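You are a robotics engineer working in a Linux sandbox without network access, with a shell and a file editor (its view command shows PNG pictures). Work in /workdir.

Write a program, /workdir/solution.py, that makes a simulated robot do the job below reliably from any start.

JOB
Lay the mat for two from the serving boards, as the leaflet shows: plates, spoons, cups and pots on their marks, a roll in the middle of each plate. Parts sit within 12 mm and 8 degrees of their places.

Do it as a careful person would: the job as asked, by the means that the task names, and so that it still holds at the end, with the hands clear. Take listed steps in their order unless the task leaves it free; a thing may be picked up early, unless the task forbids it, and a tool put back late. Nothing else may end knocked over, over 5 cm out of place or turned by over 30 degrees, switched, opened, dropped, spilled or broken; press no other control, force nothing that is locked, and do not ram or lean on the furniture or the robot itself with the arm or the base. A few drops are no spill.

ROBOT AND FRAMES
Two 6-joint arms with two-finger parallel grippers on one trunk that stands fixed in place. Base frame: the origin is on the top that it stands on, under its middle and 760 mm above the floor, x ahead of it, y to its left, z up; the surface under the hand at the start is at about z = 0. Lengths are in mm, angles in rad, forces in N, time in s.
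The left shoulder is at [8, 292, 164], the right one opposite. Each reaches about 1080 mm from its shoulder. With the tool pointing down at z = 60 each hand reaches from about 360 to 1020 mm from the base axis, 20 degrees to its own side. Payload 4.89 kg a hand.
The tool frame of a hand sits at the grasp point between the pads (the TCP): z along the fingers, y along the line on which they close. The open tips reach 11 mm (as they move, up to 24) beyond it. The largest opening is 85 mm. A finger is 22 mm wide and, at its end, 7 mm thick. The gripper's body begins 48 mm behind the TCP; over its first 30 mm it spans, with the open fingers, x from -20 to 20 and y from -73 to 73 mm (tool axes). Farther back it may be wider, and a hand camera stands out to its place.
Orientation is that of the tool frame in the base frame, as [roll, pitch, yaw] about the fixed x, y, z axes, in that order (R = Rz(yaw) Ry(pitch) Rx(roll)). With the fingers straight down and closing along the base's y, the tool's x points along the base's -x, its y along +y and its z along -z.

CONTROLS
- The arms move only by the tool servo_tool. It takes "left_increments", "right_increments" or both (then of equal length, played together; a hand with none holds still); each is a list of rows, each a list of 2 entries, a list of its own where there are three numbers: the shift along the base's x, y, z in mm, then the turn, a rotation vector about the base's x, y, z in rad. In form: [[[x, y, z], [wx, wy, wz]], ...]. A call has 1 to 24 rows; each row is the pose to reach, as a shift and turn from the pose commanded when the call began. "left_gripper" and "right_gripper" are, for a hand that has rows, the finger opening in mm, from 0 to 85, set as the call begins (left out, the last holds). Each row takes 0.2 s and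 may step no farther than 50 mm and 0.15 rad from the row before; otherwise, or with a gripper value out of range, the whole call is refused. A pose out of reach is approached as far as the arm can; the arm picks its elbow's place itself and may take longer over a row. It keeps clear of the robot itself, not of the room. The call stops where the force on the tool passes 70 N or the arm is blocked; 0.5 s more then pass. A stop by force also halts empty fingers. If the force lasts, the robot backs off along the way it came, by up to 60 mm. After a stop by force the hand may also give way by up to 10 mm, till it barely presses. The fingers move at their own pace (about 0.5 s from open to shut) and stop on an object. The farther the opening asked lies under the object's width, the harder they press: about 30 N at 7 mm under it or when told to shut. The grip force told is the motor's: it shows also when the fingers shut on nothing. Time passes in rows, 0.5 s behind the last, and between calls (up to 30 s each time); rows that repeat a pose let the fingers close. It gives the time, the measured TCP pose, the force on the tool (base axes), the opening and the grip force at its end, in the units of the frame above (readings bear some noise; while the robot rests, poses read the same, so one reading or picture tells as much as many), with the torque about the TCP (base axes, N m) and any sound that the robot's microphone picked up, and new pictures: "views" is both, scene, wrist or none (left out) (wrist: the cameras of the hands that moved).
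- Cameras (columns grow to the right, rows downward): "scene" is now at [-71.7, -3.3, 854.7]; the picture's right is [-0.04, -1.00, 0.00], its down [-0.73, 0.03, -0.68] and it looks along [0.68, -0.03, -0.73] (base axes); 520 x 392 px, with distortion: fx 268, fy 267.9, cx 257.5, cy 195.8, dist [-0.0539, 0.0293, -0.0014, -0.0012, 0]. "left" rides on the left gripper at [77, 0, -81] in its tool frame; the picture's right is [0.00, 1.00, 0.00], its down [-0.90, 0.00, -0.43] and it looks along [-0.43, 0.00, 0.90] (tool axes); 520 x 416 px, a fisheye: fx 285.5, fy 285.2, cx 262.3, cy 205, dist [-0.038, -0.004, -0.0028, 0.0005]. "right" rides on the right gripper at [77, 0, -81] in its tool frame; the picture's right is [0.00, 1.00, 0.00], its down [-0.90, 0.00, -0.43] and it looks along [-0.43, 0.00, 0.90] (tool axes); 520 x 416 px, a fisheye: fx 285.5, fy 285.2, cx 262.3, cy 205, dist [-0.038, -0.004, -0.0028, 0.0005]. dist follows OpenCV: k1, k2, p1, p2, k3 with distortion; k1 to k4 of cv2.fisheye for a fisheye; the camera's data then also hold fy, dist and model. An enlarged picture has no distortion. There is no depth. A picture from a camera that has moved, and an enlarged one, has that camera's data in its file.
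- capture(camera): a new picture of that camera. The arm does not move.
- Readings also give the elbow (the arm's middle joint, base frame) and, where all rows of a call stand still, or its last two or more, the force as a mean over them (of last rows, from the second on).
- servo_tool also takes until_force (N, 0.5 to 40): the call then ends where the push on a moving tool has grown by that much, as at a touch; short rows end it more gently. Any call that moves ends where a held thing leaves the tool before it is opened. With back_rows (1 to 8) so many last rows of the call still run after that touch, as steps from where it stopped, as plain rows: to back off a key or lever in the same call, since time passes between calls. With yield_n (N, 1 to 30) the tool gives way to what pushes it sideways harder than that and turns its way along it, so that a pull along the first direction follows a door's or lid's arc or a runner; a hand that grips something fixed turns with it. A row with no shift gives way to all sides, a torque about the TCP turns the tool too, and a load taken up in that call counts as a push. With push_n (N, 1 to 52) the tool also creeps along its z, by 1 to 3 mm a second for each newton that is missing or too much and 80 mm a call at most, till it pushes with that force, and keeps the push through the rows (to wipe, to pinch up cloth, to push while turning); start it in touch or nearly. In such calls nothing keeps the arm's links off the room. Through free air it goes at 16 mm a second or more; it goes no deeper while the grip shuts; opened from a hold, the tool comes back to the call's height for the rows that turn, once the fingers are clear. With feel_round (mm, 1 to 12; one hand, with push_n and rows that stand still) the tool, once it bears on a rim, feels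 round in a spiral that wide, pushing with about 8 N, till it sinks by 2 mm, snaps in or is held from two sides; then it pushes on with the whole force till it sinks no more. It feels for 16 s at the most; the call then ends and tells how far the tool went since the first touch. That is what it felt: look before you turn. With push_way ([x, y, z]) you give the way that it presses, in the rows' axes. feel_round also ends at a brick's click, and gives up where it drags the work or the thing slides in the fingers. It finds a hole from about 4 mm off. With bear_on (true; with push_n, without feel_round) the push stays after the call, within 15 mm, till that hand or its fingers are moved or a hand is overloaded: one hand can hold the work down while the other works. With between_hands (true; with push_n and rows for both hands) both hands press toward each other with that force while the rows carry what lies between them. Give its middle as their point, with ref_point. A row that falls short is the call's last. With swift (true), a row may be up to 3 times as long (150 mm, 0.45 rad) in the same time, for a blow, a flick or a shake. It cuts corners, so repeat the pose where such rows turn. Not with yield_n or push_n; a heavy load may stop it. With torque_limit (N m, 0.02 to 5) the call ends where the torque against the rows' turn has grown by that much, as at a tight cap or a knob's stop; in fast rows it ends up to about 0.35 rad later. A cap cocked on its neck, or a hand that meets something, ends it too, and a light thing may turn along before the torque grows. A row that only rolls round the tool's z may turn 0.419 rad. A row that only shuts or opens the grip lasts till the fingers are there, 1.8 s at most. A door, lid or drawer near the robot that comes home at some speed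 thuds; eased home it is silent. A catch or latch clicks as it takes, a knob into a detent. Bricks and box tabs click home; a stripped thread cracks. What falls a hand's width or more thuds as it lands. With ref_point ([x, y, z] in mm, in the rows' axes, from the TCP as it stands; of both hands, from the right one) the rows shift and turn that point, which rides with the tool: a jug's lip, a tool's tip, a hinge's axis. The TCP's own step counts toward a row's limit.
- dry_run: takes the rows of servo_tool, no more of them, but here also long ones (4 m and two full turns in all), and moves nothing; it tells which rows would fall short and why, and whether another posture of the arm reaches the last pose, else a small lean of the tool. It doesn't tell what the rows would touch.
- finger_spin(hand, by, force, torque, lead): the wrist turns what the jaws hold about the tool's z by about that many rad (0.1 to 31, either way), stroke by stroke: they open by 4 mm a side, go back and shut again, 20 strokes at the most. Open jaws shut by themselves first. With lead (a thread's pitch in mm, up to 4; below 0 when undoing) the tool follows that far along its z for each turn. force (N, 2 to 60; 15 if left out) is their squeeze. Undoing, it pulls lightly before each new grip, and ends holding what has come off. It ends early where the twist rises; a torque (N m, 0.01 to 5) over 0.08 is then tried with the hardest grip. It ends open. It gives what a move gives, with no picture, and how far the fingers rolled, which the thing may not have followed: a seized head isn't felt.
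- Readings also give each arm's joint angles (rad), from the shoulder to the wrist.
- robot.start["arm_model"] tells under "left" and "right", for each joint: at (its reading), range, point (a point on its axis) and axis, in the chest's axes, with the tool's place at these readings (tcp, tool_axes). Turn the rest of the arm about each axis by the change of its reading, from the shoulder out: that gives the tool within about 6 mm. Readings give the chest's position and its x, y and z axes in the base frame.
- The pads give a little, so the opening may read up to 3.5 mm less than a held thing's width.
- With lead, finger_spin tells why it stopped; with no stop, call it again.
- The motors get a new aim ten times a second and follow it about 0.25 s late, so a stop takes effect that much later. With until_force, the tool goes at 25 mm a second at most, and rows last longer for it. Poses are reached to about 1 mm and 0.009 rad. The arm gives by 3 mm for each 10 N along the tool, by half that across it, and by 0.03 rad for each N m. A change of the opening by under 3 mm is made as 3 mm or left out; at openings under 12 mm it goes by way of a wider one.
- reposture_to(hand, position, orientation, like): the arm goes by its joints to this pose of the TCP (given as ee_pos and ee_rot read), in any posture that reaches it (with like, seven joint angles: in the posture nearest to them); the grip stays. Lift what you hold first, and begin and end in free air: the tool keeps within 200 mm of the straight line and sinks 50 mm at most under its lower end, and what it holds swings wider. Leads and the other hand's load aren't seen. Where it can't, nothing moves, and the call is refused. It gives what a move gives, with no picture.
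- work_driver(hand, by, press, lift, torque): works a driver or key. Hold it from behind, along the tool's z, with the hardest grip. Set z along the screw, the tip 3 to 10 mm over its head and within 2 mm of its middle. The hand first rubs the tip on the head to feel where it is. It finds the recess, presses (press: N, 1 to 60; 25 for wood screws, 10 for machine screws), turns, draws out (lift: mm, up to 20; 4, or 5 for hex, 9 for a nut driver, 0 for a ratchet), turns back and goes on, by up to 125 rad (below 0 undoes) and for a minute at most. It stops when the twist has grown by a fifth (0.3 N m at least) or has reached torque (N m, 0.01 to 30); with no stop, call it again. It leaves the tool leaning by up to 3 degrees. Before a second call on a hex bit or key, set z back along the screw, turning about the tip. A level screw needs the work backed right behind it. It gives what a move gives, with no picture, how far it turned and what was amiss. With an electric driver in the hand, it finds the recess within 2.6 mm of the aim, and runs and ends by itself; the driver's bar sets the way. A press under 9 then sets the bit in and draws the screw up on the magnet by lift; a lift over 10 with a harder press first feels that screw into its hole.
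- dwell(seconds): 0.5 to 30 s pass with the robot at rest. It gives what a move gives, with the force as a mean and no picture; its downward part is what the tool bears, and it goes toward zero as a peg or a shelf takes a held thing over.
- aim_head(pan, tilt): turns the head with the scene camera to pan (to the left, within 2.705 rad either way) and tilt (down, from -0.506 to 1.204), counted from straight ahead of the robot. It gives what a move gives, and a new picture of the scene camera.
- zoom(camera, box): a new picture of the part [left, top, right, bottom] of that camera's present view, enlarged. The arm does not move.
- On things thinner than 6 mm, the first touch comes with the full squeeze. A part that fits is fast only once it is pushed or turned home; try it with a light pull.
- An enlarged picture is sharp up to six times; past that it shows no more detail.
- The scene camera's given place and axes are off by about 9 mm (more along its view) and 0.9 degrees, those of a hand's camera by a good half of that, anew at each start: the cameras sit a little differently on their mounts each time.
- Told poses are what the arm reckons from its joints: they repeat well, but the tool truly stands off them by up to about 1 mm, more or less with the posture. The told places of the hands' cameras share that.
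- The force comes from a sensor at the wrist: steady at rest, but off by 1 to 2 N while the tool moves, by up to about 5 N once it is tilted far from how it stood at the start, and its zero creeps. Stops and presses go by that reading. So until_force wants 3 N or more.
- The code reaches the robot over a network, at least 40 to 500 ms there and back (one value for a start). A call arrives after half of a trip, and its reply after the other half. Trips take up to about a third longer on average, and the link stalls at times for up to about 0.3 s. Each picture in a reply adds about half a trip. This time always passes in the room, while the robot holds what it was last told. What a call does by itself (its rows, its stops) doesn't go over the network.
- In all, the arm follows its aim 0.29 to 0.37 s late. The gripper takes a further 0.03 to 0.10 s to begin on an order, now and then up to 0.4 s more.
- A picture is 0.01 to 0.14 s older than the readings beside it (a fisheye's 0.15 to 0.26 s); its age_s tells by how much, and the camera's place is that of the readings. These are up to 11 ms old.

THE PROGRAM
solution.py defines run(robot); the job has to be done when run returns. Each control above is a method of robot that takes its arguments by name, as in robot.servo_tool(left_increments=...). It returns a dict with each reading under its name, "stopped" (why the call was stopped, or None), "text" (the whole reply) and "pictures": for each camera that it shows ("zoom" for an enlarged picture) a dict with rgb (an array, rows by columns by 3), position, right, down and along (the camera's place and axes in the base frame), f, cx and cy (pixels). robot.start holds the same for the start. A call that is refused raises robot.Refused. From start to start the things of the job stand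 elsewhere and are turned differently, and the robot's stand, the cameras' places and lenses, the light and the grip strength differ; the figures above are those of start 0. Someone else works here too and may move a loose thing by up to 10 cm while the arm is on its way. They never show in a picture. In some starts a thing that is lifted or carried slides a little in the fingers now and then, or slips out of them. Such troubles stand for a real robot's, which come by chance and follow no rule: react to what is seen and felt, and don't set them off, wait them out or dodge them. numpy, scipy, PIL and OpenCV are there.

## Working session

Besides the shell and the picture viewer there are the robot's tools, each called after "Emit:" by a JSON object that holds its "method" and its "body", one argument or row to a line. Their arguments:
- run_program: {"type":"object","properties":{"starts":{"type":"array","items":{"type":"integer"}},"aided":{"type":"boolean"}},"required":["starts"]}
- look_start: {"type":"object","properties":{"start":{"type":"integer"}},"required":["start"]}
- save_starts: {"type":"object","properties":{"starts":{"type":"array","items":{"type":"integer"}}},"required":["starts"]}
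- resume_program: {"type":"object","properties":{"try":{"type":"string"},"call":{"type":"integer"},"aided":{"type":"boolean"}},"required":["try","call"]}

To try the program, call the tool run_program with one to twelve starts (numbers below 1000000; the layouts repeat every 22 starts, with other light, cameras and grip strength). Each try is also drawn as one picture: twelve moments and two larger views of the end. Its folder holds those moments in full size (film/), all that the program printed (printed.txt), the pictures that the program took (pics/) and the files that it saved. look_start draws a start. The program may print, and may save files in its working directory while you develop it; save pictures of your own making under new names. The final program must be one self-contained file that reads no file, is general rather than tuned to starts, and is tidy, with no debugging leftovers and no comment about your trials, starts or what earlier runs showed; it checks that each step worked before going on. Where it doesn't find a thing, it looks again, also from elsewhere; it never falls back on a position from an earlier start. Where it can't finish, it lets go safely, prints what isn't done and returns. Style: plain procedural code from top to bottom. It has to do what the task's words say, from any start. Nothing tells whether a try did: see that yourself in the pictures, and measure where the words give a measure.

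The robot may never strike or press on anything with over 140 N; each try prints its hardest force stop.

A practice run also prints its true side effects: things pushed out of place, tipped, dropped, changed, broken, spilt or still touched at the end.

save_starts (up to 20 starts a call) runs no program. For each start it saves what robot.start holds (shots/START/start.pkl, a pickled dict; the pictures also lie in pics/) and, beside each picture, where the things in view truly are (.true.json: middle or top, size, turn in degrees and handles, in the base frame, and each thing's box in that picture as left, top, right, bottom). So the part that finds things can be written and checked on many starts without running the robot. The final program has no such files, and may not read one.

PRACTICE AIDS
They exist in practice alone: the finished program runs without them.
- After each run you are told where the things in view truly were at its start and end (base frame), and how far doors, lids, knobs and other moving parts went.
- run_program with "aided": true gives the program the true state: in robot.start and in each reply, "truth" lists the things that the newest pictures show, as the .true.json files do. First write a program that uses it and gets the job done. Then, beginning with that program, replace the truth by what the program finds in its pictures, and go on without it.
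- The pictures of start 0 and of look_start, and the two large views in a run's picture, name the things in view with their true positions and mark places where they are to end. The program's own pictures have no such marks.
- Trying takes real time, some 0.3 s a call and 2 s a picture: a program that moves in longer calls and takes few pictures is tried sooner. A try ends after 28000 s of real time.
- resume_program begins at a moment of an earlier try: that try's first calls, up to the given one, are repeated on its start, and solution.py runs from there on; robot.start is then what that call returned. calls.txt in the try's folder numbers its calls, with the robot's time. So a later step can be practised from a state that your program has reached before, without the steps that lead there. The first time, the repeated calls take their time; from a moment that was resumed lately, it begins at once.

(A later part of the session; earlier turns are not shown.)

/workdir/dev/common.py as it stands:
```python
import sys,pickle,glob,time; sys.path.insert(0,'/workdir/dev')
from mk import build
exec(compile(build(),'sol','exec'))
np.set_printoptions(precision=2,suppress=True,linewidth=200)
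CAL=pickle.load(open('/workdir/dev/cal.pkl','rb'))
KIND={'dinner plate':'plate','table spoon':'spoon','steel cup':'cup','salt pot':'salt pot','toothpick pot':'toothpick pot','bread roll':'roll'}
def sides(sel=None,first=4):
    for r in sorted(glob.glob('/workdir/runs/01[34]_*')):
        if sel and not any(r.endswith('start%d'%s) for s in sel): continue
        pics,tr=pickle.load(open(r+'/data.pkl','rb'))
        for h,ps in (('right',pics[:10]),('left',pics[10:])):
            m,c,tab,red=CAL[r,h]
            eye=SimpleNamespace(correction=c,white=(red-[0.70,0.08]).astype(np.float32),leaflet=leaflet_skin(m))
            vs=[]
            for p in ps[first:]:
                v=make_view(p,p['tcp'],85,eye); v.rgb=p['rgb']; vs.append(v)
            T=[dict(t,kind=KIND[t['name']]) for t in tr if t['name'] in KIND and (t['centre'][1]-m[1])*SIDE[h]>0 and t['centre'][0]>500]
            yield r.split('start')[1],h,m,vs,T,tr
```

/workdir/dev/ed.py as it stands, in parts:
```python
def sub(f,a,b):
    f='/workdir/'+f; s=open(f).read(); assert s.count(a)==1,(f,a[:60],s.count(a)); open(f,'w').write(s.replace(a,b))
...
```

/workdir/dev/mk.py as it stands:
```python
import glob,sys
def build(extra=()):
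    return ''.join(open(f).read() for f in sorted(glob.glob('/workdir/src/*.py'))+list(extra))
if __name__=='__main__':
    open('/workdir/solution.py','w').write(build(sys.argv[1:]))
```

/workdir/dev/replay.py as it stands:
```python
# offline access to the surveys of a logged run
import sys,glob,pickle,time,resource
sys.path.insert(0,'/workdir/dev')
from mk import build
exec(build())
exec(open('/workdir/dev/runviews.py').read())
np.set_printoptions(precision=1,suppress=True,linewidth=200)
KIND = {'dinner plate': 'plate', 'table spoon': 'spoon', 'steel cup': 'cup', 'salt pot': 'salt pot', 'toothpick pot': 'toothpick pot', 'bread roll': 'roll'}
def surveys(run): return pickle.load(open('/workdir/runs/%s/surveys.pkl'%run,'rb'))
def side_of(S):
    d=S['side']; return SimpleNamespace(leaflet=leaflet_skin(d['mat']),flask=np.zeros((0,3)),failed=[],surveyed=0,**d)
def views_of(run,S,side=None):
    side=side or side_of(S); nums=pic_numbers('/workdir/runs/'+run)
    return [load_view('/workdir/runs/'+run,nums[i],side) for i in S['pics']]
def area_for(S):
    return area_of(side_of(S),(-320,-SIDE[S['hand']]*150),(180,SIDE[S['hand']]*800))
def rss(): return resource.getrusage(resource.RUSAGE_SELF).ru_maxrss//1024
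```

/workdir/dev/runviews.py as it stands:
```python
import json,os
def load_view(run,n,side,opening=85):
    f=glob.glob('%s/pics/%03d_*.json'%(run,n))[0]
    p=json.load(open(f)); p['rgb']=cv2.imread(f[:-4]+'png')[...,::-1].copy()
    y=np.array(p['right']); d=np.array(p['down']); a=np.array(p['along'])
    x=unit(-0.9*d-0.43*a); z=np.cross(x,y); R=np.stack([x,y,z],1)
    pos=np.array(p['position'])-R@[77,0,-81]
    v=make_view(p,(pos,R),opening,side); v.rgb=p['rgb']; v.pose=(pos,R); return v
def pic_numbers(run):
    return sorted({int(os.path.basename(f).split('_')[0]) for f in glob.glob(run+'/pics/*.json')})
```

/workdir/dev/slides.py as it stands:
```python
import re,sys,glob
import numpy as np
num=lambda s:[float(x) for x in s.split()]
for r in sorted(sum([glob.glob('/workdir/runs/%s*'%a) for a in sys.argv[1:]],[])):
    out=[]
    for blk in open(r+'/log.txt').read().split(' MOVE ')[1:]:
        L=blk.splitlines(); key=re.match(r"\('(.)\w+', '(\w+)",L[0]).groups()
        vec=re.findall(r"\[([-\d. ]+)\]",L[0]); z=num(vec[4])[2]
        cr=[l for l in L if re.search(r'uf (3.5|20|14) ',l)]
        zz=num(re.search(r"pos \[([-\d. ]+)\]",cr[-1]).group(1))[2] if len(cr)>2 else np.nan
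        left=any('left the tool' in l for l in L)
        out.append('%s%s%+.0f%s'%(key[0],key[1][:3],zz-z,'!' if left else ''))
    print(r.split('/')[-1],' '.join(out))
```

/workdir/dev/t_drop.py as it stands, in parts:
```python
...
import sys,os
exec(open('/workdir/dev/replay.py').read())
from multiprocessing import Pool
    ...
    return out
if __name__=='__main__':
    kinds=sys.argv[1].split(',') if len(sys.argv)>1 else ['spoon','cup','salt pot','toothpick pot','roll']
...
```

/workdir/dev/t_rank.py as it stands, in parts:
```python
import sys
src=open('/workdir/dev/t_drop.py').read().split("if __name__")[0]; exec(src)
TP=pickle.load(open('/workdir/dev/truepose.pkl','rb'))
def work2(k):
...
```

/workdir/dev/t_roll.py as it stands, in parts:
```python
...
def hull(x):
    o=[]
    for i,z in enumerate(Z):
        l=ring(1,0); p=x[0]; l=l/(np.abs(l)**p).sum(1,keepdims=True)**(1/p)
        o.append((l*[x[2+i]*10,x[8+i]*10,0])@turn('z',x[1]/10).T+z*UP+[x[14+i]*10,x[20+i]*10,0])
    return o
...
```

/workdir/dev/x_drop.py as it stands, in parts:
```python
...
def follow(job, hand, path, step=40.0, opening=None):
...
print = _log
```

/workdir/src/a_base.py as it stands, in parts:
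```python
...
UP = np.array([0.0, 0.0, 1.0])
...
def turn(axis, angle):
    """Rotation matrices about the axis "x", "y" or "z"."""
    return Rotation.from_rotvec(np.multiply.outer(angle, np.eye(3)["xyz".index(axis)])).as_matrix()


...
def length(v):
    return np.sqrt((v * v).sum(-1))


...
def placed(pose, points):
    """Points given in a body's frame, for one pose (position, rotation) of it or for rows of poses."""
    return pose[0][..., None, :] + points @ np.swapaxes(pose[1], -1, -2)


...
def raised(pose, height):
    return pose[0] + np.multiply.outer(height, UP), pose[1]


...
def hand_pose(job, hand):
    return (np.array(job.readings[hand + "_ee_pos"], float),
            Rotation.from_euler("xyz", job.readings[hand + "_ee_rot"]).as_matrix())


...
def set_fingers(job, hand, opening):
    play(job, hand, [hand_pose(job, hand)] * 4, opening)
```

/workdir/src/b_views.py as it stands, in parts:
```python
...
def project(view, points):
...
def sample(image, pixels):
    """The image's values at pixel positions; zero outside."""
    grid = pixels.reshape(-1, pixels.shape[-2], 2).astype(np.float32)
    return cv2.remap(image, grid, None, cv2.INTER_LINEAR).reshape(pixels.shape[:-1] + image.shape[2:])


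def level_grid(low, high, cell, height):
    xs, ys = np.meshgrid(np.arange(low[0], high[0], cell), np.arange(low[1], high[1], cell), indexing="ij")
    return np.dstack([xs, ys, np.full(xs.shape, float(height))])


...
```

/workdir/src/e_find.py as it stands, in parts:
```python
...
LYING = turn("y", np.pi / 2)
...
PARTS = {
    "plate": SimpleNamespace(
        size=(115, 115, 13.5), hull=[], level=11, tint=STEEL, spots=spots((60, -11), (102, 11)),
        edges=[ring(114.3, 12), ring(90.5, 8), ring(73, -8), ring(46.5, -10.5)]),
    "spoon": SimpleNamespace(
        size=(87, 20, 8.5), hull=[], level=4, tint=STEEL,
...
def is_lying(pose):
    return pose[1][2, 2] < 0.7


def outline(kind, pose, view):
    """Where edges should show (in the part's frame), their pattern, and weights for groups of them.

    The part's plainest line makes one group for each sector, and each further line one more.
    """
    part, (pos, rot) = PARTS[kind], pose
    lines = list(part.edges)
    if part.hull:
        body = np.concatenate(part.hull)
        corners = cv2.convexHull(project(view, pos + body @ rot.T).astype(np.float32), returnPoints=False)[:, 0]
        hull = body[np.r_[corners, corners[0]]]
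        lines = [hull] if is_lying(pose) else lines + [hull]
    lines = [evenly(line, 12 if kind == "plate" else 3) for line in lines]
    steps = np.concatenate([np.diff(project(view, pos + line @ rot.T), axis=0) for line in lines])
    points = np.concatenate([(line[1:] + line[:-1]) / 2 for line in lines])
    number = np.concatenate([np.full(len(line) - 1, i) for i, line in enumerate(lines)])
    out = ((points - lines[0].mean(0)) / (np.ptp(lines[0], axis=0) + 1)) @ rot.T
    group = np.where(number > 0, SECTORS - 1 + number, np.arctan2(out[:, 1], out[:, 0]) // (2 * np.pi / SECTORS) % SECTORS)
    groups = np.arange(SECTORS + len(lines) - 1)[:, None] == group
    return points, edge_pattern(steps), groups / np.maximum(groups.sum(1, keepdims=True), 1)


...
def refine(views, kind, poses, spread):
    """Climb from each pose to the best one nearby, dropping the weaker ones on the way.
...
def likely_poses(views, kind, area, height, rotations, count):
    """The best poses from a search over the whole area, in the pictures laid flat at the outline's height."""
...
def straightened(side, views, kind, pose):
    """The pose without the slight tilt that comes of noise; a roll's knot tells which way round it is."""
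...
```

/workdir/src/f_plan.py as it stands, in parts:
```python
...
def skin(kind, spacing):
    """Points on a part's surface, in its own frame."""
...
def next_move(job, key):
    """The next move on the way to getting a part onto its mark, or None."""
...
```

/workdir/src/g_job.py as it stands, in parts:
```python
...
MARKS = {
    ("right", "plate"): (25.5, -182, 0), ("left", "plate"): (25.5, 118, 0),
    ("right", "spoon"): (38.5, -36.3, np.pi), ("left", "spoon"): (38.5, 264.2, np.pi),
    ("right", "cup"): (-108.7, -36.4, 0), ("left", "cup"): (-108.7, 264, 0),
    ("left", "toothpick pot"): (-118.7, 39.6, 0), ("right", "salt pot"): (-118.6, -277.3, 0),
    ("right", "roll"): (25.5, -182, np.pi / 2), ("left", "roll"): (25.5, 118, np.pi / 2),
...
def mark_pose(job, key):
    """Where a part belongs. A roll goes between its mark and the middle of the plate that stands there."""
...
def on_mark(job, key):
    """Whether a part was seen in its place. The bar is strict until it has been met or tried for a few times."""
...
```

View /workdir/v/true.png

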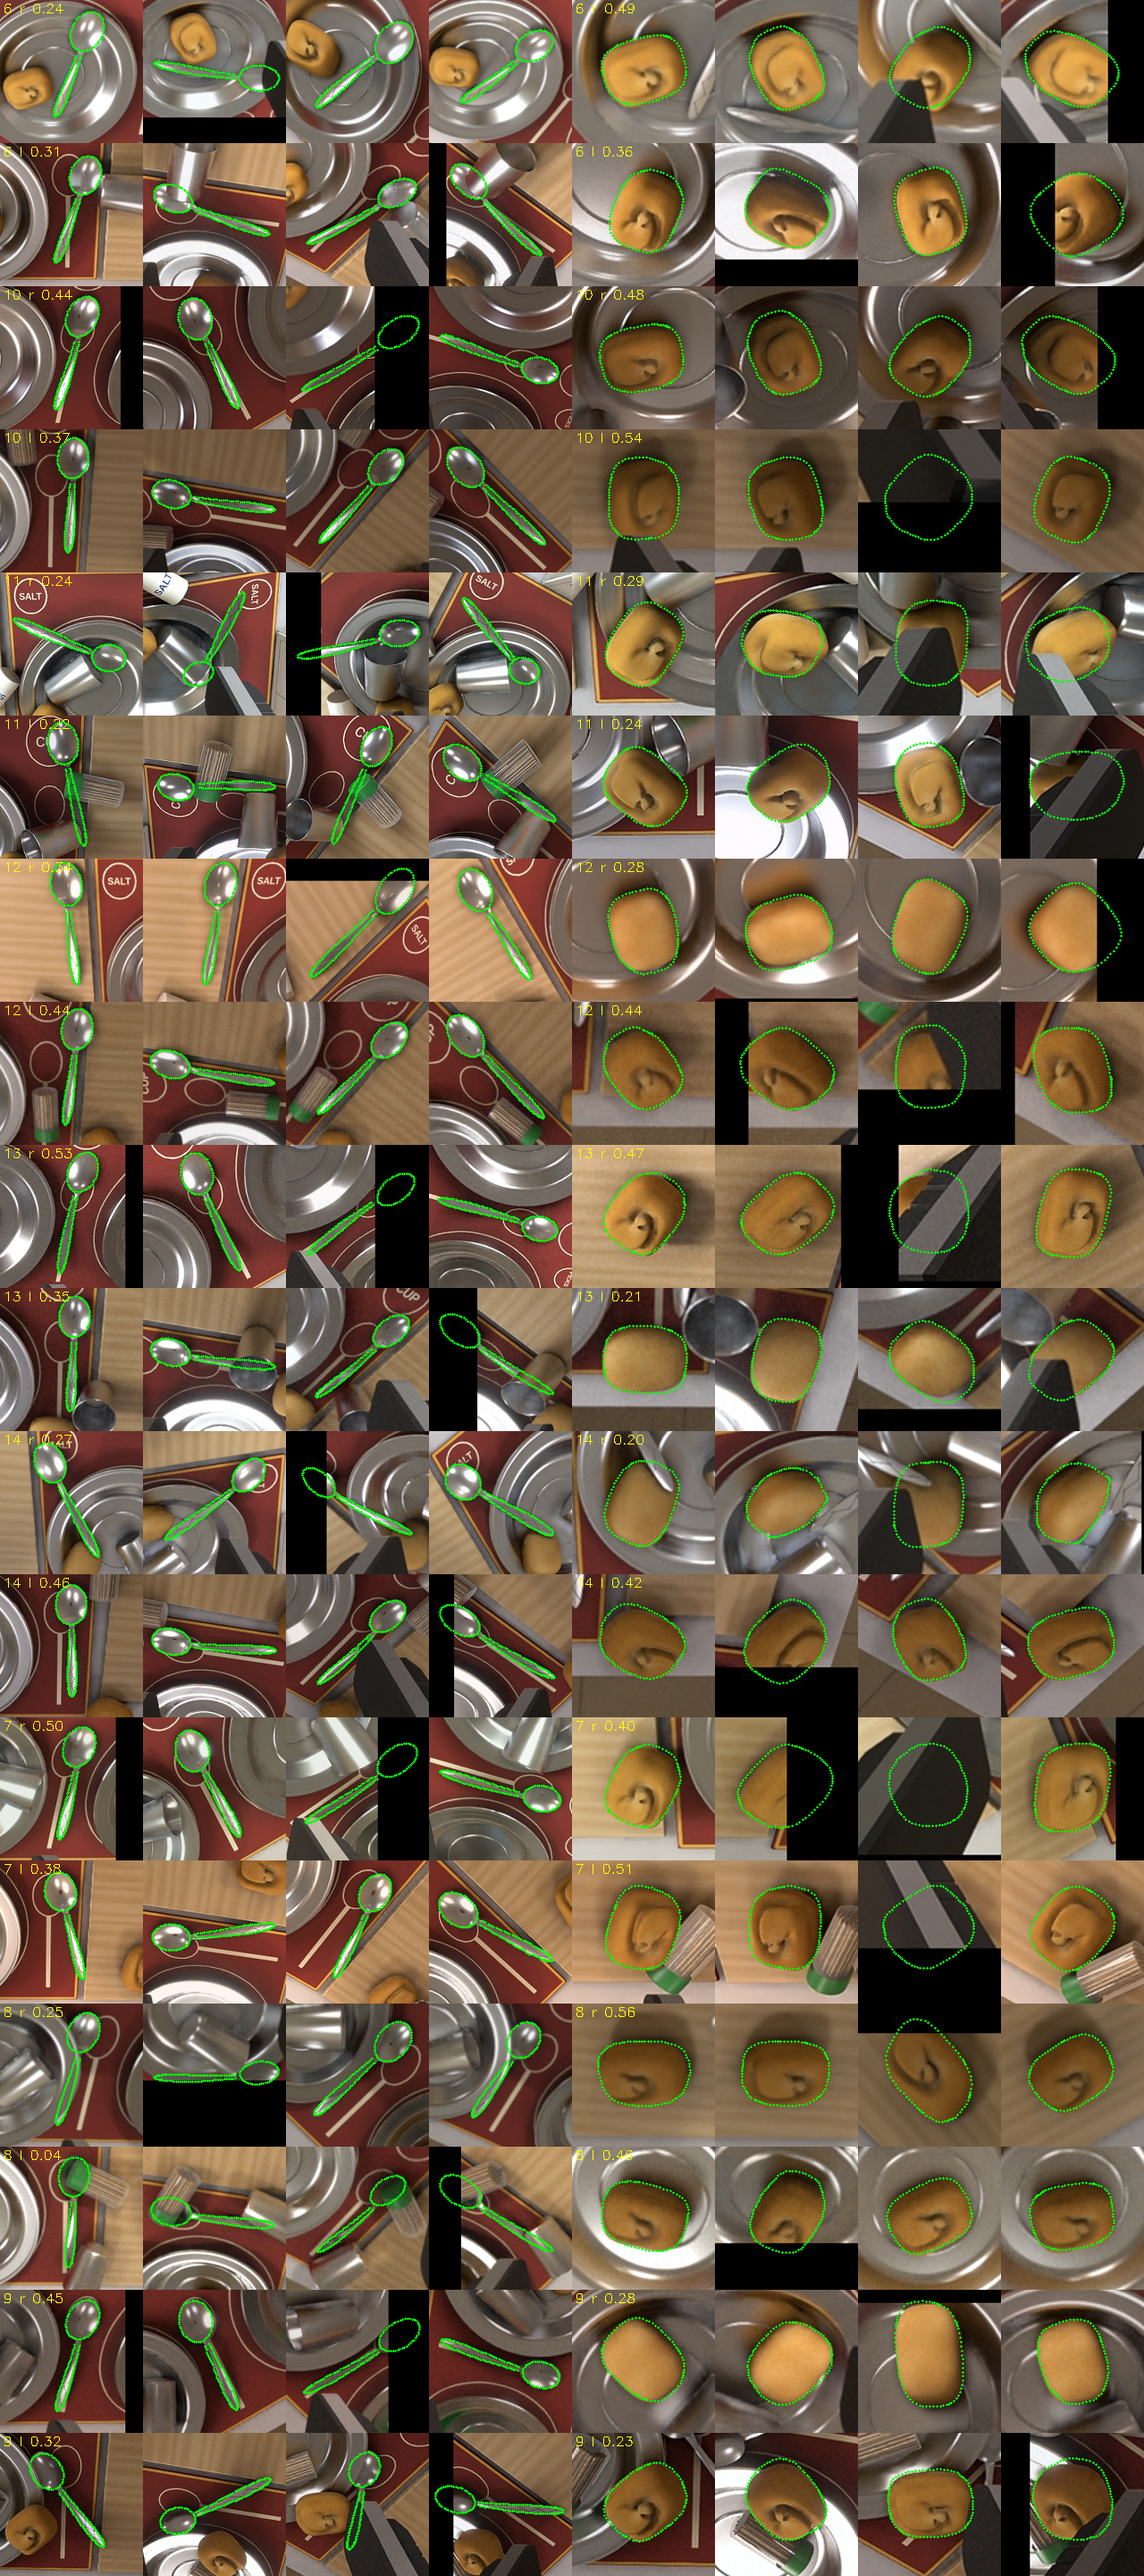

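```bash
cd /workdir; sed -n 42,48p runs/043_start58/calls.txt | cut -c1-150; python dev/slides.py 043 | tail -25; cat > dev/x_low.py <<'E'


def run(robot):
    job = SimpleNamespace(robot=robot, readings=dict(robot.start))
    A = eval(open("/workdir/dev/x_arg.txt").read()) if False else ARG
    h = A["hand"]
    def show(tag):
        r = job.readings; p = hand_pose(job, h)[0]
        T = [t for t in robot.capture(camera=h)["truth"] if t["name"] == A["name"]]
        print(tag, p.round(), "w", r[h + "_width"], "ff", r[h + "_finger_force"], "F", r[h + "_force"], (r.get("stopped") or "")[:60], [(t["centre"], t["tilt"]) for t in T][:1])
    pose = hand_pose(job, h)
    follow(job, h, raised(pose, 10), 2)
    follow(job, h, raised(pose, A["lift"]), 14)
    show("lifted")
    for xy in A["path"]:
        goal = np.r_[xy, pose[0][2] + A["lift"]], pose[1]
        try:
            follow(job, h, goal, A["step"])
        except Trouble as e:
            show("trouble"); break
        show("at")
    set_fingers(job, h, 80)
    follow(job, h, raised(hand_pose(job, h), 120), 14)
    show("end")
ARG = dict(hand="right", name="steel cup", lift=20, step=24, path=[(830, -560)])
E
python dev/mk.py dev/x_low.py
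```

```text
42 102.8 s servo_tool
43 104.7 s servo_tool
44 107.3 s servo_tool
45 109.8 s servo_tool
46 111.5 s servo_tool
47 112.7 s dwell
48 113.9 s dwell
043_start58 rcup+nan! rpla+1 lpla+2 lpla+1 rspo+nan! lspo-2 lcup-1 ltoo-1 rsal+38 rrol+1 lrol-1!
043_start70 rpla+3 lpla+4 rspo-3 lspo-1 rcup+nan rcup-0 lcup-0 ltoo-1 rsal+2 rrol-1! lrol-0!
043_start72 rcup+2 rpla+2 lpla+3 rspo-2 lspo-1 rcup-1 lcup+2 ltoo-2 rsal+1 rrol+1 lrol+0
043_start83 rcup+4 rpla+1 lpla+2 rspo-2 lspo-2 lspo-2 rcup-0 lcup-1 ltoo+1 rsal+1 rrol+1 lrol-0
043_start84 rcup+4 rpla+3 lpla+4 rspo-2 lspo+0 rcup+0 lcup-0 ltoo-2 rsal+2 rrol+9! lrol+1
043_start85 rpla+3 lpla+2 rspo-2 lspo-2 rcup-1 lcup-0 ltoo+nan! ltoo+0 rsal+2 rrol+7! lrol-1
043_start87 rspo-1 rcup+2 rpla+3 lpla+2 rspo-0 lspo-3 rcup-0 lcup-1 ltoo+nan! ltoo-2 rsal+0 rrol+5 lrol-1!
043_start88 rpla+2 lpla+4 rspo-2 lspo-3 rcup-0 lcup+2 ltoo+1 rsal+0 rrol+1 lrol-0
043_start90 rspo-3 rpla+2 lpla+2 rspo-2 lspo-1 rcup-2 lcup-0 ltoo+1 rsal+2 rrol+4 rrol+0! lrol+1!
043_start92 rpla+2 lpla+2 rspo-2 lspo-2 rcup-1 lcup-4 ltoo-1 rsal+2 rrol+4! lrol-1!
043_start93 rpla+5 lpla+4 rspo-1 lspo-1 rcup-1 lcup+2 ltoo-1 rsal+1 rrol+1 lrol+1
```

Emit:
{"method": "resume_program", "body": {
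  "try": "043_start58",
  "call": 43,
  "aided": true
}}

```text
start 58: the program ran to its end; ended at 118 s after 8 calls; force stops 0; side effects: none; picture: runs/049_start58/film.png
truly, at the start (base frame, mm): dinner plate middle [675.0, -543.0, 22.0], turned 90.0 degrees; table spoon middle [705.0, -385.0, 16.0], turned 180.0 degrees; steel cup middle [842.0, -343.0, 42.0], turned 0.0 degrees; bread roll middle [908.0, -477.0, 26.0], turned 145.0 degrees; salt pot middle [859.0, -643.0, 45.0], turned -48.0 degrees; dinner plate middle [618.0, 484.0, 22.0], turned -3.0 degrees; table spoon middle [689.0, 316.0, 16.0], turned 179.0 degrees; steel cup middle [862.0, 315.0, 44.0], turned -3.0 degrees; bread roll middle [862.0, 486.0, 28.0], turned -168.0 degrees; toothpick pot middle [856.0, 560.0, 45.0], turned 60.0 degrees; table laying leaflet middle [535.0, -40.0, 143.0], turned 90.0 degrees; left serving board middle [725.0, -510.0, 4.0], turned 90.0 degrees; printed table mat middle [760.0, -40.0, 2.0], turned 90.0 degrees; right serving board middle [712.0, 441.0, 4.0], turned 89.0 degrees; toothpick tube middle [263.0, -211.0, 11.0], turned -44.0 degrees
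truly, at the end (base frame, mm): dinner plate middle [675.0, -543.0, 22.0], turned 90.0 degrees; table spoon middle [705.0, -385.0, 16.0], turned 180.0 degrees; steel cup middle [798.0, -612.0, 33.0], turned -13.0 degrees; bread roll middle [908.0, -477.0, 26.0], turned 145.0 degrees; salt pot middle [859.0, -644.0, 45.0], turned -48.0 degrees; dinner plate middle [618.0, 484.0, 22.0], turned -3.0 degrees; table spoon middle [689.0, 316.0, 16.0], turned 179.0 degrees; steel cup middle [862.0, 315.0, 44.0], turned -3.0 degrees; bread roll middle [862.0, 486.0, 28.0], turned -168.0 degrees; toothpick pot middle [856.0, 560.0, 45.0], turned 60.0 degrees; left serving board middle [725.0, -510.0, 4.0], turned 90.0 degrees; orange flask middle [600.0, 655.0, 124.0], turned -90.0 degrees; right serving board middle [712.0, 441.0, 4.0], turned 89.0 degrees; drinking bottle middle [570.0, 785.0, 117.0], turned -90.0 degrees
lifted [ 842. -343.   80.] w 55.2 ff 30.4 F [0.1, -0.9, -1.8]  [([843.0, -343.0, 63.0], 7)]
at [ 830. -560.   79.] w 54.7 ff 29.6 F [0.0, -0.2, -0.5]  [([831.0, -560.0, 63.0], 7)]
end [ 829. -560.  200.] w 80.4 ff 0.0 F [0.8, -1.0, -0.3]  [([798.0, -612.0, 33.0], 86)]
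```

```bash
cd /workdir; rm dev/x_low.py; cat dev/simjob.py; cat > dev/t_rec.py <<'E'
# can the planner recover each dropped part (true pose), with the other parts where they would be at that stage?
import sys
src=open('/workdir/dev/t_drop.py').read().split("if __name__")[0]; exec(src)
TP=pickle.load(open('/workdir/dev/truepose.pkl','rb'))
def job_for(k):
    run,i,kind=k; SS=surveys(run); hand=SS[i]['hand']; key=(hand,kind)
    job=SimpleNamespace(parts={},laid=set(),tries=dict.fromkeys(MARKS,0),sides={S['hand']:side_of(S) for S in SS[:2]})
    first={**SS[0]['parts'],**SS[1]['parts']}; order=list(MARKS)
    pose=TP[k]
    if kind!='roll': pose=straightened(job.sides[hand],[],kind,pose)
    job.parts[key]=pose; mine=cKDTree(placed(pose,skin(kind,4)))
    for o in order:
        if o==key: continue
        p=mark_pose(job,o) if order.index(o)<order.index(key) else first.get(o)
        if o[1]=='plate': p=([np.array(t['centre']) for t in SS[i]['truth'] if t['name']=='dinner plate' and length((np.array(t['centre'])-p[0])[:2])<30]+[p[0]])[0]*[1,1,0]+17.5*UP,p[1]
        if p is not None and (o[1]=='plate' or mine.query(placed(p,skin(o[1],4)))[0].min()>3): job.parts[o]=p
    job.tries={o:3*(order.index(o)<order.index(key)) for o in MARKS}
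    return job,key
def work2(k):
    job,key=job_for(k); t0=time.process_time(); p=job.parts[key]
    s='%-7s %-5s %-8s %s tilt %3.0f:'%(k[0][9:],key[0],key[1][:8],(p[0]-[0,job.sides[key[0]].mat[1]+40,0]).astype(int),np.degrees(np.arccos(p[1][2,2])))
    for n in range(6):
        if on_mark(job,key): break
        plan=next_move(job,key)
        if plan is None: s+=' NOPLAN'; break
        job.parts[plan.key]=plan.goal
        s+=' %s%s(%.0f)'%('' if plan.key==key else plan.key[1]+'-','mark' if on_mark(job,plan.key) else 'lie' if is_lying(plan.goal) else 'park',plan.cost)
    return on_mark(job,key),s+' %.0fs'%(time.process_time()-t0)
if __name__=='__main__':
    ks=sorted([k for k in TP if k[2] in sys.argv[1].split(',') and TP[k][1][2,2]>-0.5],key=lambda k:k[2])
    with Pool(2) as p: res=p.map(work2,ks,1)
    for ok,s in res:
        if not ok or not os.environ.get('Q'): print('   ' if ok else 'BAD',s)
    print(sum(not ok for ok,_ in res),'bad of',len(res))
E
OMP_NUM_THREADS=1 timeout 560 python dev/t_rec.py "cup,salt pot,toothpick pot,spoon,roll"
```

```text
exec(open('/workdir/dev/common.py').read())
LAY=pickle.load(open('/workdir/dev/layouts.pkl','rb'))
Y0={11:-140,8:-140,20:10,26:10}
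def make_job(s):
    tr=LAY[s]
    mats=[t for t in tr if 'table mat' in t['name'] or 'leaflet' in t['name']]
    y0=mats[0]['centre'][1]
    job=SimpleNamespace(parts={},laid=set(),doubted={},tries=dict.fromkeys(MARKS,0),moves=0,sides={})
    for h in SIDE:
        m=np.array([760,y0,4,0.])
        b=[t for t in tr if 'board' in t['name'] and (t['centre'][1]-y0)*SIDE[h]>0]
        board=np.r_[b[0]['centre'][:2],8,np.radians(b[0]['yaw']-90)] if b else np.array([740 if h=='left' else 725,y0+470*SIDE[h],8,0])
        fl=np.array([600,y0+695,0])+lofted([ring(*size) for size in FLASK_PROFILE], 6) if h=='left' else np.zeros((0,3))
        job.sides[h]=SimpleNamespace(mat=m,board=board,leaflet=leaflet_skin(m),flask=fl,failed=[],surveyed=0)
    for t in tr:
        if t['name'] in KIND and t['centre'][0]>500:
            k=KIND[t['name']]; h='left' if t['centre'][1]>y0 else 'right'
            rot=turn('z',np.radians(t['yaw'])) if k in('spoon','roll') else np.eye(3)
            if t['tilt']>45: rot=turn('z',{'cup':-np.pi/2}.get(k,np.pi/2))@LYING
            job.parts[h,k]=(np.array(t['centre'],float),rot)
    return job
BAD 6       right cup      [651  32  29] tilt  90: NOPLAN 2s
    6       left  cup      [756 301  32] tilt  90: mark(37) 1s
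    10      right cup      [ 858 -290   65] tilt   8: mark(25) 0s
    10      left  cup      [607 262  30] tilt  90: lie(41) mark(32) 2s
BAD 11      right cup      [ 756 -260   31] tilt  90: NOPLAN 2s
    11      left  cup      [781 227  40] tilt  90: mark(48) 0s
BAD 12      right cup      [ 644 -115   28] tilt  90: NOPLAN 2s
    12      left  cup      [920 163  26] tilt  90: lie(67) mark(34) 2s
    13      right cup      [ 748 -260   39] tilt  90: mark(90) 1s
    13      left  cup      [816 268  44] tilt   7: mark(25) 0s
    14      right cup      [ 801 -201   31] tilt  90: park(75) mark(29) 2s
    14      left  cup      [628 233  28] tilt  90: lie(48) mark(36) 2s
BAD 7       right cup      [ 764 -165   39] tilt  90: NOPLAN 2s
BAD 7       left  cup      [594 198  28] tilt  90: NOPLAN 2s
    8       right cup      [ 791 -186   31] tilt  90: lie(80) mark(47) 3s
    8       left  cup      [864 257  28] tilt  90: lie(91) mark(31) 2s
BAD 9       right cup      [ 801 -179   30] tilt  90: NOPLAN 2s
    9       left  cup      [562 248  26] tilt  90: lie(51) mark(32) 2s
    6       right roll     [ 792 -263   26] tilt   3: mark(49) 0s
    6       left  roll     [811 105  24] tilt   3: mark(73) 1s
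    10      right roll     [ 793 -251   27] tilt   3: mark(48) 0s
    10      left  roll     [847 403  28] tilt   4: mark(47) 0s
BAD 11      right roll     [ 819 -298   46] tilt  34: NOPLAN 1s
    11      left  roll     [830 176  51] tilt   7: mark(48) 0s
    12      left  roll     [868 311  27] tilt   2: mark(48) 1s
    13      right roll     [ 795 -429   28] tilt   4: mark(42) 0s
    14      left  roll     [896 301  24] tilt   6: mark(51) 1s
    7       right roll     [ 831 -373   28] tilt   4: mark(57) 0s
    7       left  roll     [840 358  28] tilt   5: mark(49) 1s
    8       right roll     [ 816 -518   28] tilt   4: mark(39) 1s
    8       left  roll     [793  70  25] tilt   2: mark(48) 0s
    9       left  roll     [811 180  51] tilt   3: mark(41) 0s
    6       right salt pot [ 638 -374   27] tilt  90: mark(36) 0s
BAD 10      right salt pot [ 670 -305   20] tilt  90: NOPLAN 2s
BAD 11      right salt pot [ 773 -372   28] tilt  90: NOPLAN 2s
    12      right salt pot [ 828 -424   24] tilt  90: mark(44) 0s
BAD 13      right salt pot [ 554 -290   17] tilt  90: NOPLAN 1s
    14      right salt pot [ 843 -565   26] tilt  90: lie(41) mark(33) 2s
    7       right salt pot [ 660 -397   26] tilt  90: mark(32) 0s
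    8       right salt pot [ 756 -417   45] tilt   0: mark(19) 0s
    9       right salt pot [ 720 -476   27] tilt  90: mark(36) 0s
BAD 6       right spoon    [ 767 -201   24] tilt nan: NOPLAN 1s
    6       left  spoon    [794 230  12] tilt   0: mark(125) 0s
BAD 10      right spoon    [777 -81  11] tilt nan: NOPLAN 1s
    10      left  spoon    [774 251   9] tilt   0: mark(43) 0s
BAD 11      right spoon    [ 703 -260   24] tilt   0: NOPLAN 1s
    12      right spoon    [ 705 -385   14] tilt   0: mark(45) 0s
    12      left  spoon    [751 260  10] tilt   0: mark(44) 0s
    13      left  spoon    [762 241  11] tilt   0: mark(34) 0s
BAD 14      right spoon    [ 717 -304   28] tilt   0: NOPLAN 1s
    14      left  spoon    [786 240  11] tilt   0: mark(30) 0s
BAD 7       right spoon    [784 -67  10] tilt   0: NOPLAN 1s
    7       left  spoon    [789 254   9] tilt   0: mark(39) 0s
BAD 8       right spoon    [ 789 -108   11] tilt   0: NOPLAN 1s
    8       left  spoon    [790 232  11] tilt   0: mark(32) 0s
    9       right spoon    [797 -82  11] tilt   0: mark(86) 0s
BAD 9       left  spoon    [790 235  13] tilt nan: NOPLAN 1s
BAD 6       left  toothpic [384 224  17] tilt  90: NOPLAN 1s
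BAD 10      left  toothpic [680 182  21] tilt  90: NOPLAN 1s
    11      left  toothpic [712 283  26] tilt  90: cup-park(31) mark(74) 1s
BAD 12      left  toothpic [811 225  21] tilt  90: NOPLAN 1s
    13      left  toothpic [634  97  38] tilt  90: lie(82) mark(68) 3s
    14      left  toothpic [679 278  19] tilt  90: cup-park(36) mark(60) 2s
    7       left  toothpic [861 401  25] tilt  90: roll-park(54) lie(41) mark(48) 6s
    8       left  toothpic [736 264  27] tilt  90: cup-park(37) mark(89) 1s
    9       left  toothpic [802 115  25] tilt  90: lie(104) mark(60) 2s
20 bad of 66/workdir/dev/t_rec.py:21: RuntimeWarning: invalid value encountered in arccos
  s='%-7s %-5s %-8s %s tilt %3.0f:'%(k[0][9:],key[0],key[1][:8],(p[0]-[0,job.sides[key[0]].mat[1]+40,0]).astype(int),np.degrees(np.arccos(p[1][2,2])))
/workdir/dev/t_rec.py:21: RuntimeWarning: invalid value encountered in arccos
  s='%-7s %-5s %-8s %s tilt %3.0f:'%(k[0][9:],key[0],key[1][:8],(p[0]-[0,job.sides[key[0]].mat[1]+40,0]).astype(int),np.degrees(np.arccos(p[1][2,2])))
```

```bash
cd /workdir; cp -r src dev/src_043; cat dev/ed.py; cat > dev/t_sep.py <<'E'
# separation between true and false lying poses under variants of the score
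import sys
src=open('/workdir/dev/t_drop.py').read().split("if __name__")[0]; exec(src)
TP=pickle.load(open('/workdir/dev/truepose.pkl','rb'))
def work2(k):
    run,i,kind=k; S=surveys(run)[i]; S['pics']=S['pics'][:14]; views=views_of(run,S); tp=TP[k]; size=PARTS[kind].size
    t=refine(views,kind,[tp],(2,2,2,.05,.05,.05))
    flip=refine(views,kind,[(tp[0],turn('z',np.pi)@tp[1])],(3,3,3,.1,.1,.05))
    others=[np.array(x['centre']) for x in S['truth'] if KIND.get(x['name'])==kind]
    poses=likely_poses(views,kind,area_for(S),size[0]+3,turn("z", np.arange(0, 2 * np.pi, 0.17)) @ LYING,40)
    poses=[p for p in poses if all(length((p[0]-o)[:2])>35 for o in others)]
    f=refine(views,kind,poses+[(pos, turn("z", np.pi) @ rot) for pos, rot in poses],(6,6,3,.06,.06,.04))
    near=[KIND[x['name']][:4] for x in S['truth'] if x['name'] in KIND and length((f.pose[0]-x['centre'])[:2])<25]
    return kind,t.score,flip.score,f.score,near
if __name__=='__main__':
    with Pool(2) as p: R=p.map(work2,[k for k in TP if k[2] in sys.argv[1].split(',') and is_lying(TP[k])],1)
    for kind in sys.argv[1].split(','):
        for j,n in ((1,'true'),(2,'flip'),(3,'fals')): print(kind[:4],n,' '.join('%2.0f'%(100*r[j]) for r in R if r[0]==kind))
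        print('         ',' '.join((r[4]+['--'])[0][:2] for r in R if r[0]==kind))
E
OMP_NUM_THREADS=1 timeout 280 python dev/t_sep.py "cup,salt pot,toothpick pot"
python - <<'E'
s=open('src/e_find.py').read()
s=s.replace('''        lines = [hull] if is_lying(pose) else lines + [hull]
''','''        near_end = part.hull[0 if (view.place - pos) @ rot[:, 2] > 0 else -1]
        lines = [hull, near_end] if is_lying(pose) else lines + [hull]
''')
open('src/e_find.py','w').write(s)
E
OMP_NUM_THREADS=1 timeout 280 python dev/t_sep.py "cup,salt pot,toothpick pot"
```

```text
def sub(f,a,b):
    f='/workdir/'+f; s=open(f).read(); assert s.count(a)==1,(f,a[:60],s.count(a)); open(f,'w').write(s.replace(a,b))
def between(f,a,b,new):
    f='/workdir/'+f; s=open(f).read(); assert s.count(a)==1,(f,a,s.count(a)); i=s.index(a); j=s.index(b,i+1) if b else len(s); open(f,'w').write(s[:i]+new+s[j:])
cup true 42 22 26 31 23 29 25 23 35 19 22 26 26 26 29 33
cup flip 19  9 10 14  2 15 14  6 26 15 10 18 17 17 21 15
cup fals 11 14 18 11 12 19 15 15 11 14 15  8 14 13 14 17
          -- -- -- -- -- sa -- sa -- -- sa -- -- -- ro --
salt true 49 44 22 41 41 51 39 21
salt flip 25 33 17 37 28 20 24 20
salt fals 12 16 24 34 13 25 18 20
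          -- -- cu cu -- cu -- cu
toot true  0 39 26 34 33 28 16 32 17
toot flip  0  9  7  9  2  7 10  7  6
toot fals  3  6  6  6 14 10  6  5  7
          -- -- -- cu -- -- cu -- cu
cup true 32 21 19 26 22 21 17 21 21 13 22 21 22 13 22 25
cup flip 16  9  8 12  2 10  8  4 15 11  5 15 16  8 17 11
cup fals 12 22 25 12 21 10 23 18 17 24 12 18 26 24 13 25
          -- -- -- -- -- -- -- -- -- -- -- -- -- -- -- --
salt true 44 38 19 32 38 47 35 17
salt flip 24 27 13 32 22 17 22 18
salt fals 13 14 15 18 18 25 14 21
          -- -- -- -- -- cu -- cu
toot true  0 31 25 27 34 22 15 28 16
toot flip  0  7  7  8  3  5  9  6  6
toot fals  3  9  4  5 12 12  4  5  4
          ro -- -- -- -- -- ro -- --
```

```bash
cd /workdir; cp dev/src_043/e_find.py /tmp/e_old.py; python - <<'E'
import sys; sys.path.insert(0,'dev')
from ed import *
sub('src/e_find.py','''        near_end = part.hull[0 if (view.place - pos) @ rot[:, 2] > 0 else -1]
        lines = [hull, near_end] if is_lying(pose) else lines + [hull]
''','''        lines = [hull] if is_lying(pose) else lines + [hull]
''')
s=open('src/b_views.py').read()
s+='''

def change_map(views, earlier, grid):
    """How much the pictures differ at each point of a grid from earlier ones of the same stations, up to 1."""
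    total, weight = 0.0, 0.3
    for pair in zip(views, earlier):
        (new, old), (seen, seen_before) = ([sample(getattr(view, layer), project(view, grid)) for view in pair]
                                           for layer in ("logs", "free"))
        free = seen * seen_before > 0.9
        if free.any():
            change = length(new - old - np.median((new - old)[free], 0))
            total, weight = total + free * np.clip(change / 0.25 - 0.3, 0, 1), weight + free
    return cv2.GaussianBlur(np.float32(total / weight + np.zeros(grid.shape[:2])), (0, 0), 2.0)
'''
open('src/b_views.py','w').write(s)
E
cat > dev/t_chg.py <<'E'
import sys
exec(open('/workdir/dev/replay.py').read())
ims=[]
for run,i,j in [('043_start58',2,0),('043_start58',9,6),('046_start5',5,3),('046_start5',7,5),('046_start5',8,6),('046_start5',9,8),('046_start5',10,7),('046_start5',11,10)]:
    SS=surveys(run); S,E=SS[i],dict(SS[j]); assert S['hand']==E['hand'],(run,i,j)
    E['pics']=E['pics'][1:8] if j<2 else E['pics'][:7]
    g=level_grid(*area_for(S),2,20); v=views_of(run,S)
    m=change_map(v,views_of(run,E),g)
    im=np.dstack([np.uint8(255*m)]*3)
    for k,p in S['parts'].items():
        if k[0]==S['hand']: cv2.circle(im,tuple(((p[0]-g[0,0])[1::-1]/2).astype(int).tolist()),3,(0,0,255),-1)
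    ims.append(cv2.copyMakeBorder(im[:250,:470],1,1,1,1,cv2.BORDER_CONSTANT,value=(0,255,0)))
cv2.imwrite('/workdir/v/chg.png',np.vstack([np.hstack(ims[k:k+2]) for k in range(0,len(ims),2)]))
E
python - <<'E'
import pickle
print([(i,s['hand'][0],len(s['pics'])) for i,s in enumerate(pickle.load(open('/workdir/runs/046_start5/surveys.pkl','rb')))])
E
python dev/t_chg.py
```

```text
[(0, 'r', 8), (1, 'l', 8), (2, 'r', 7), (3, 'r', 7), (4, 'l', 7), (5, 'r', 14), (6, 'l', 14), (7, 'r', 14), (8, 'l', 14), (9, 'l', 14), (10, 'r', 14), (11, 'r', 14), (12, 'l', 14)]
```

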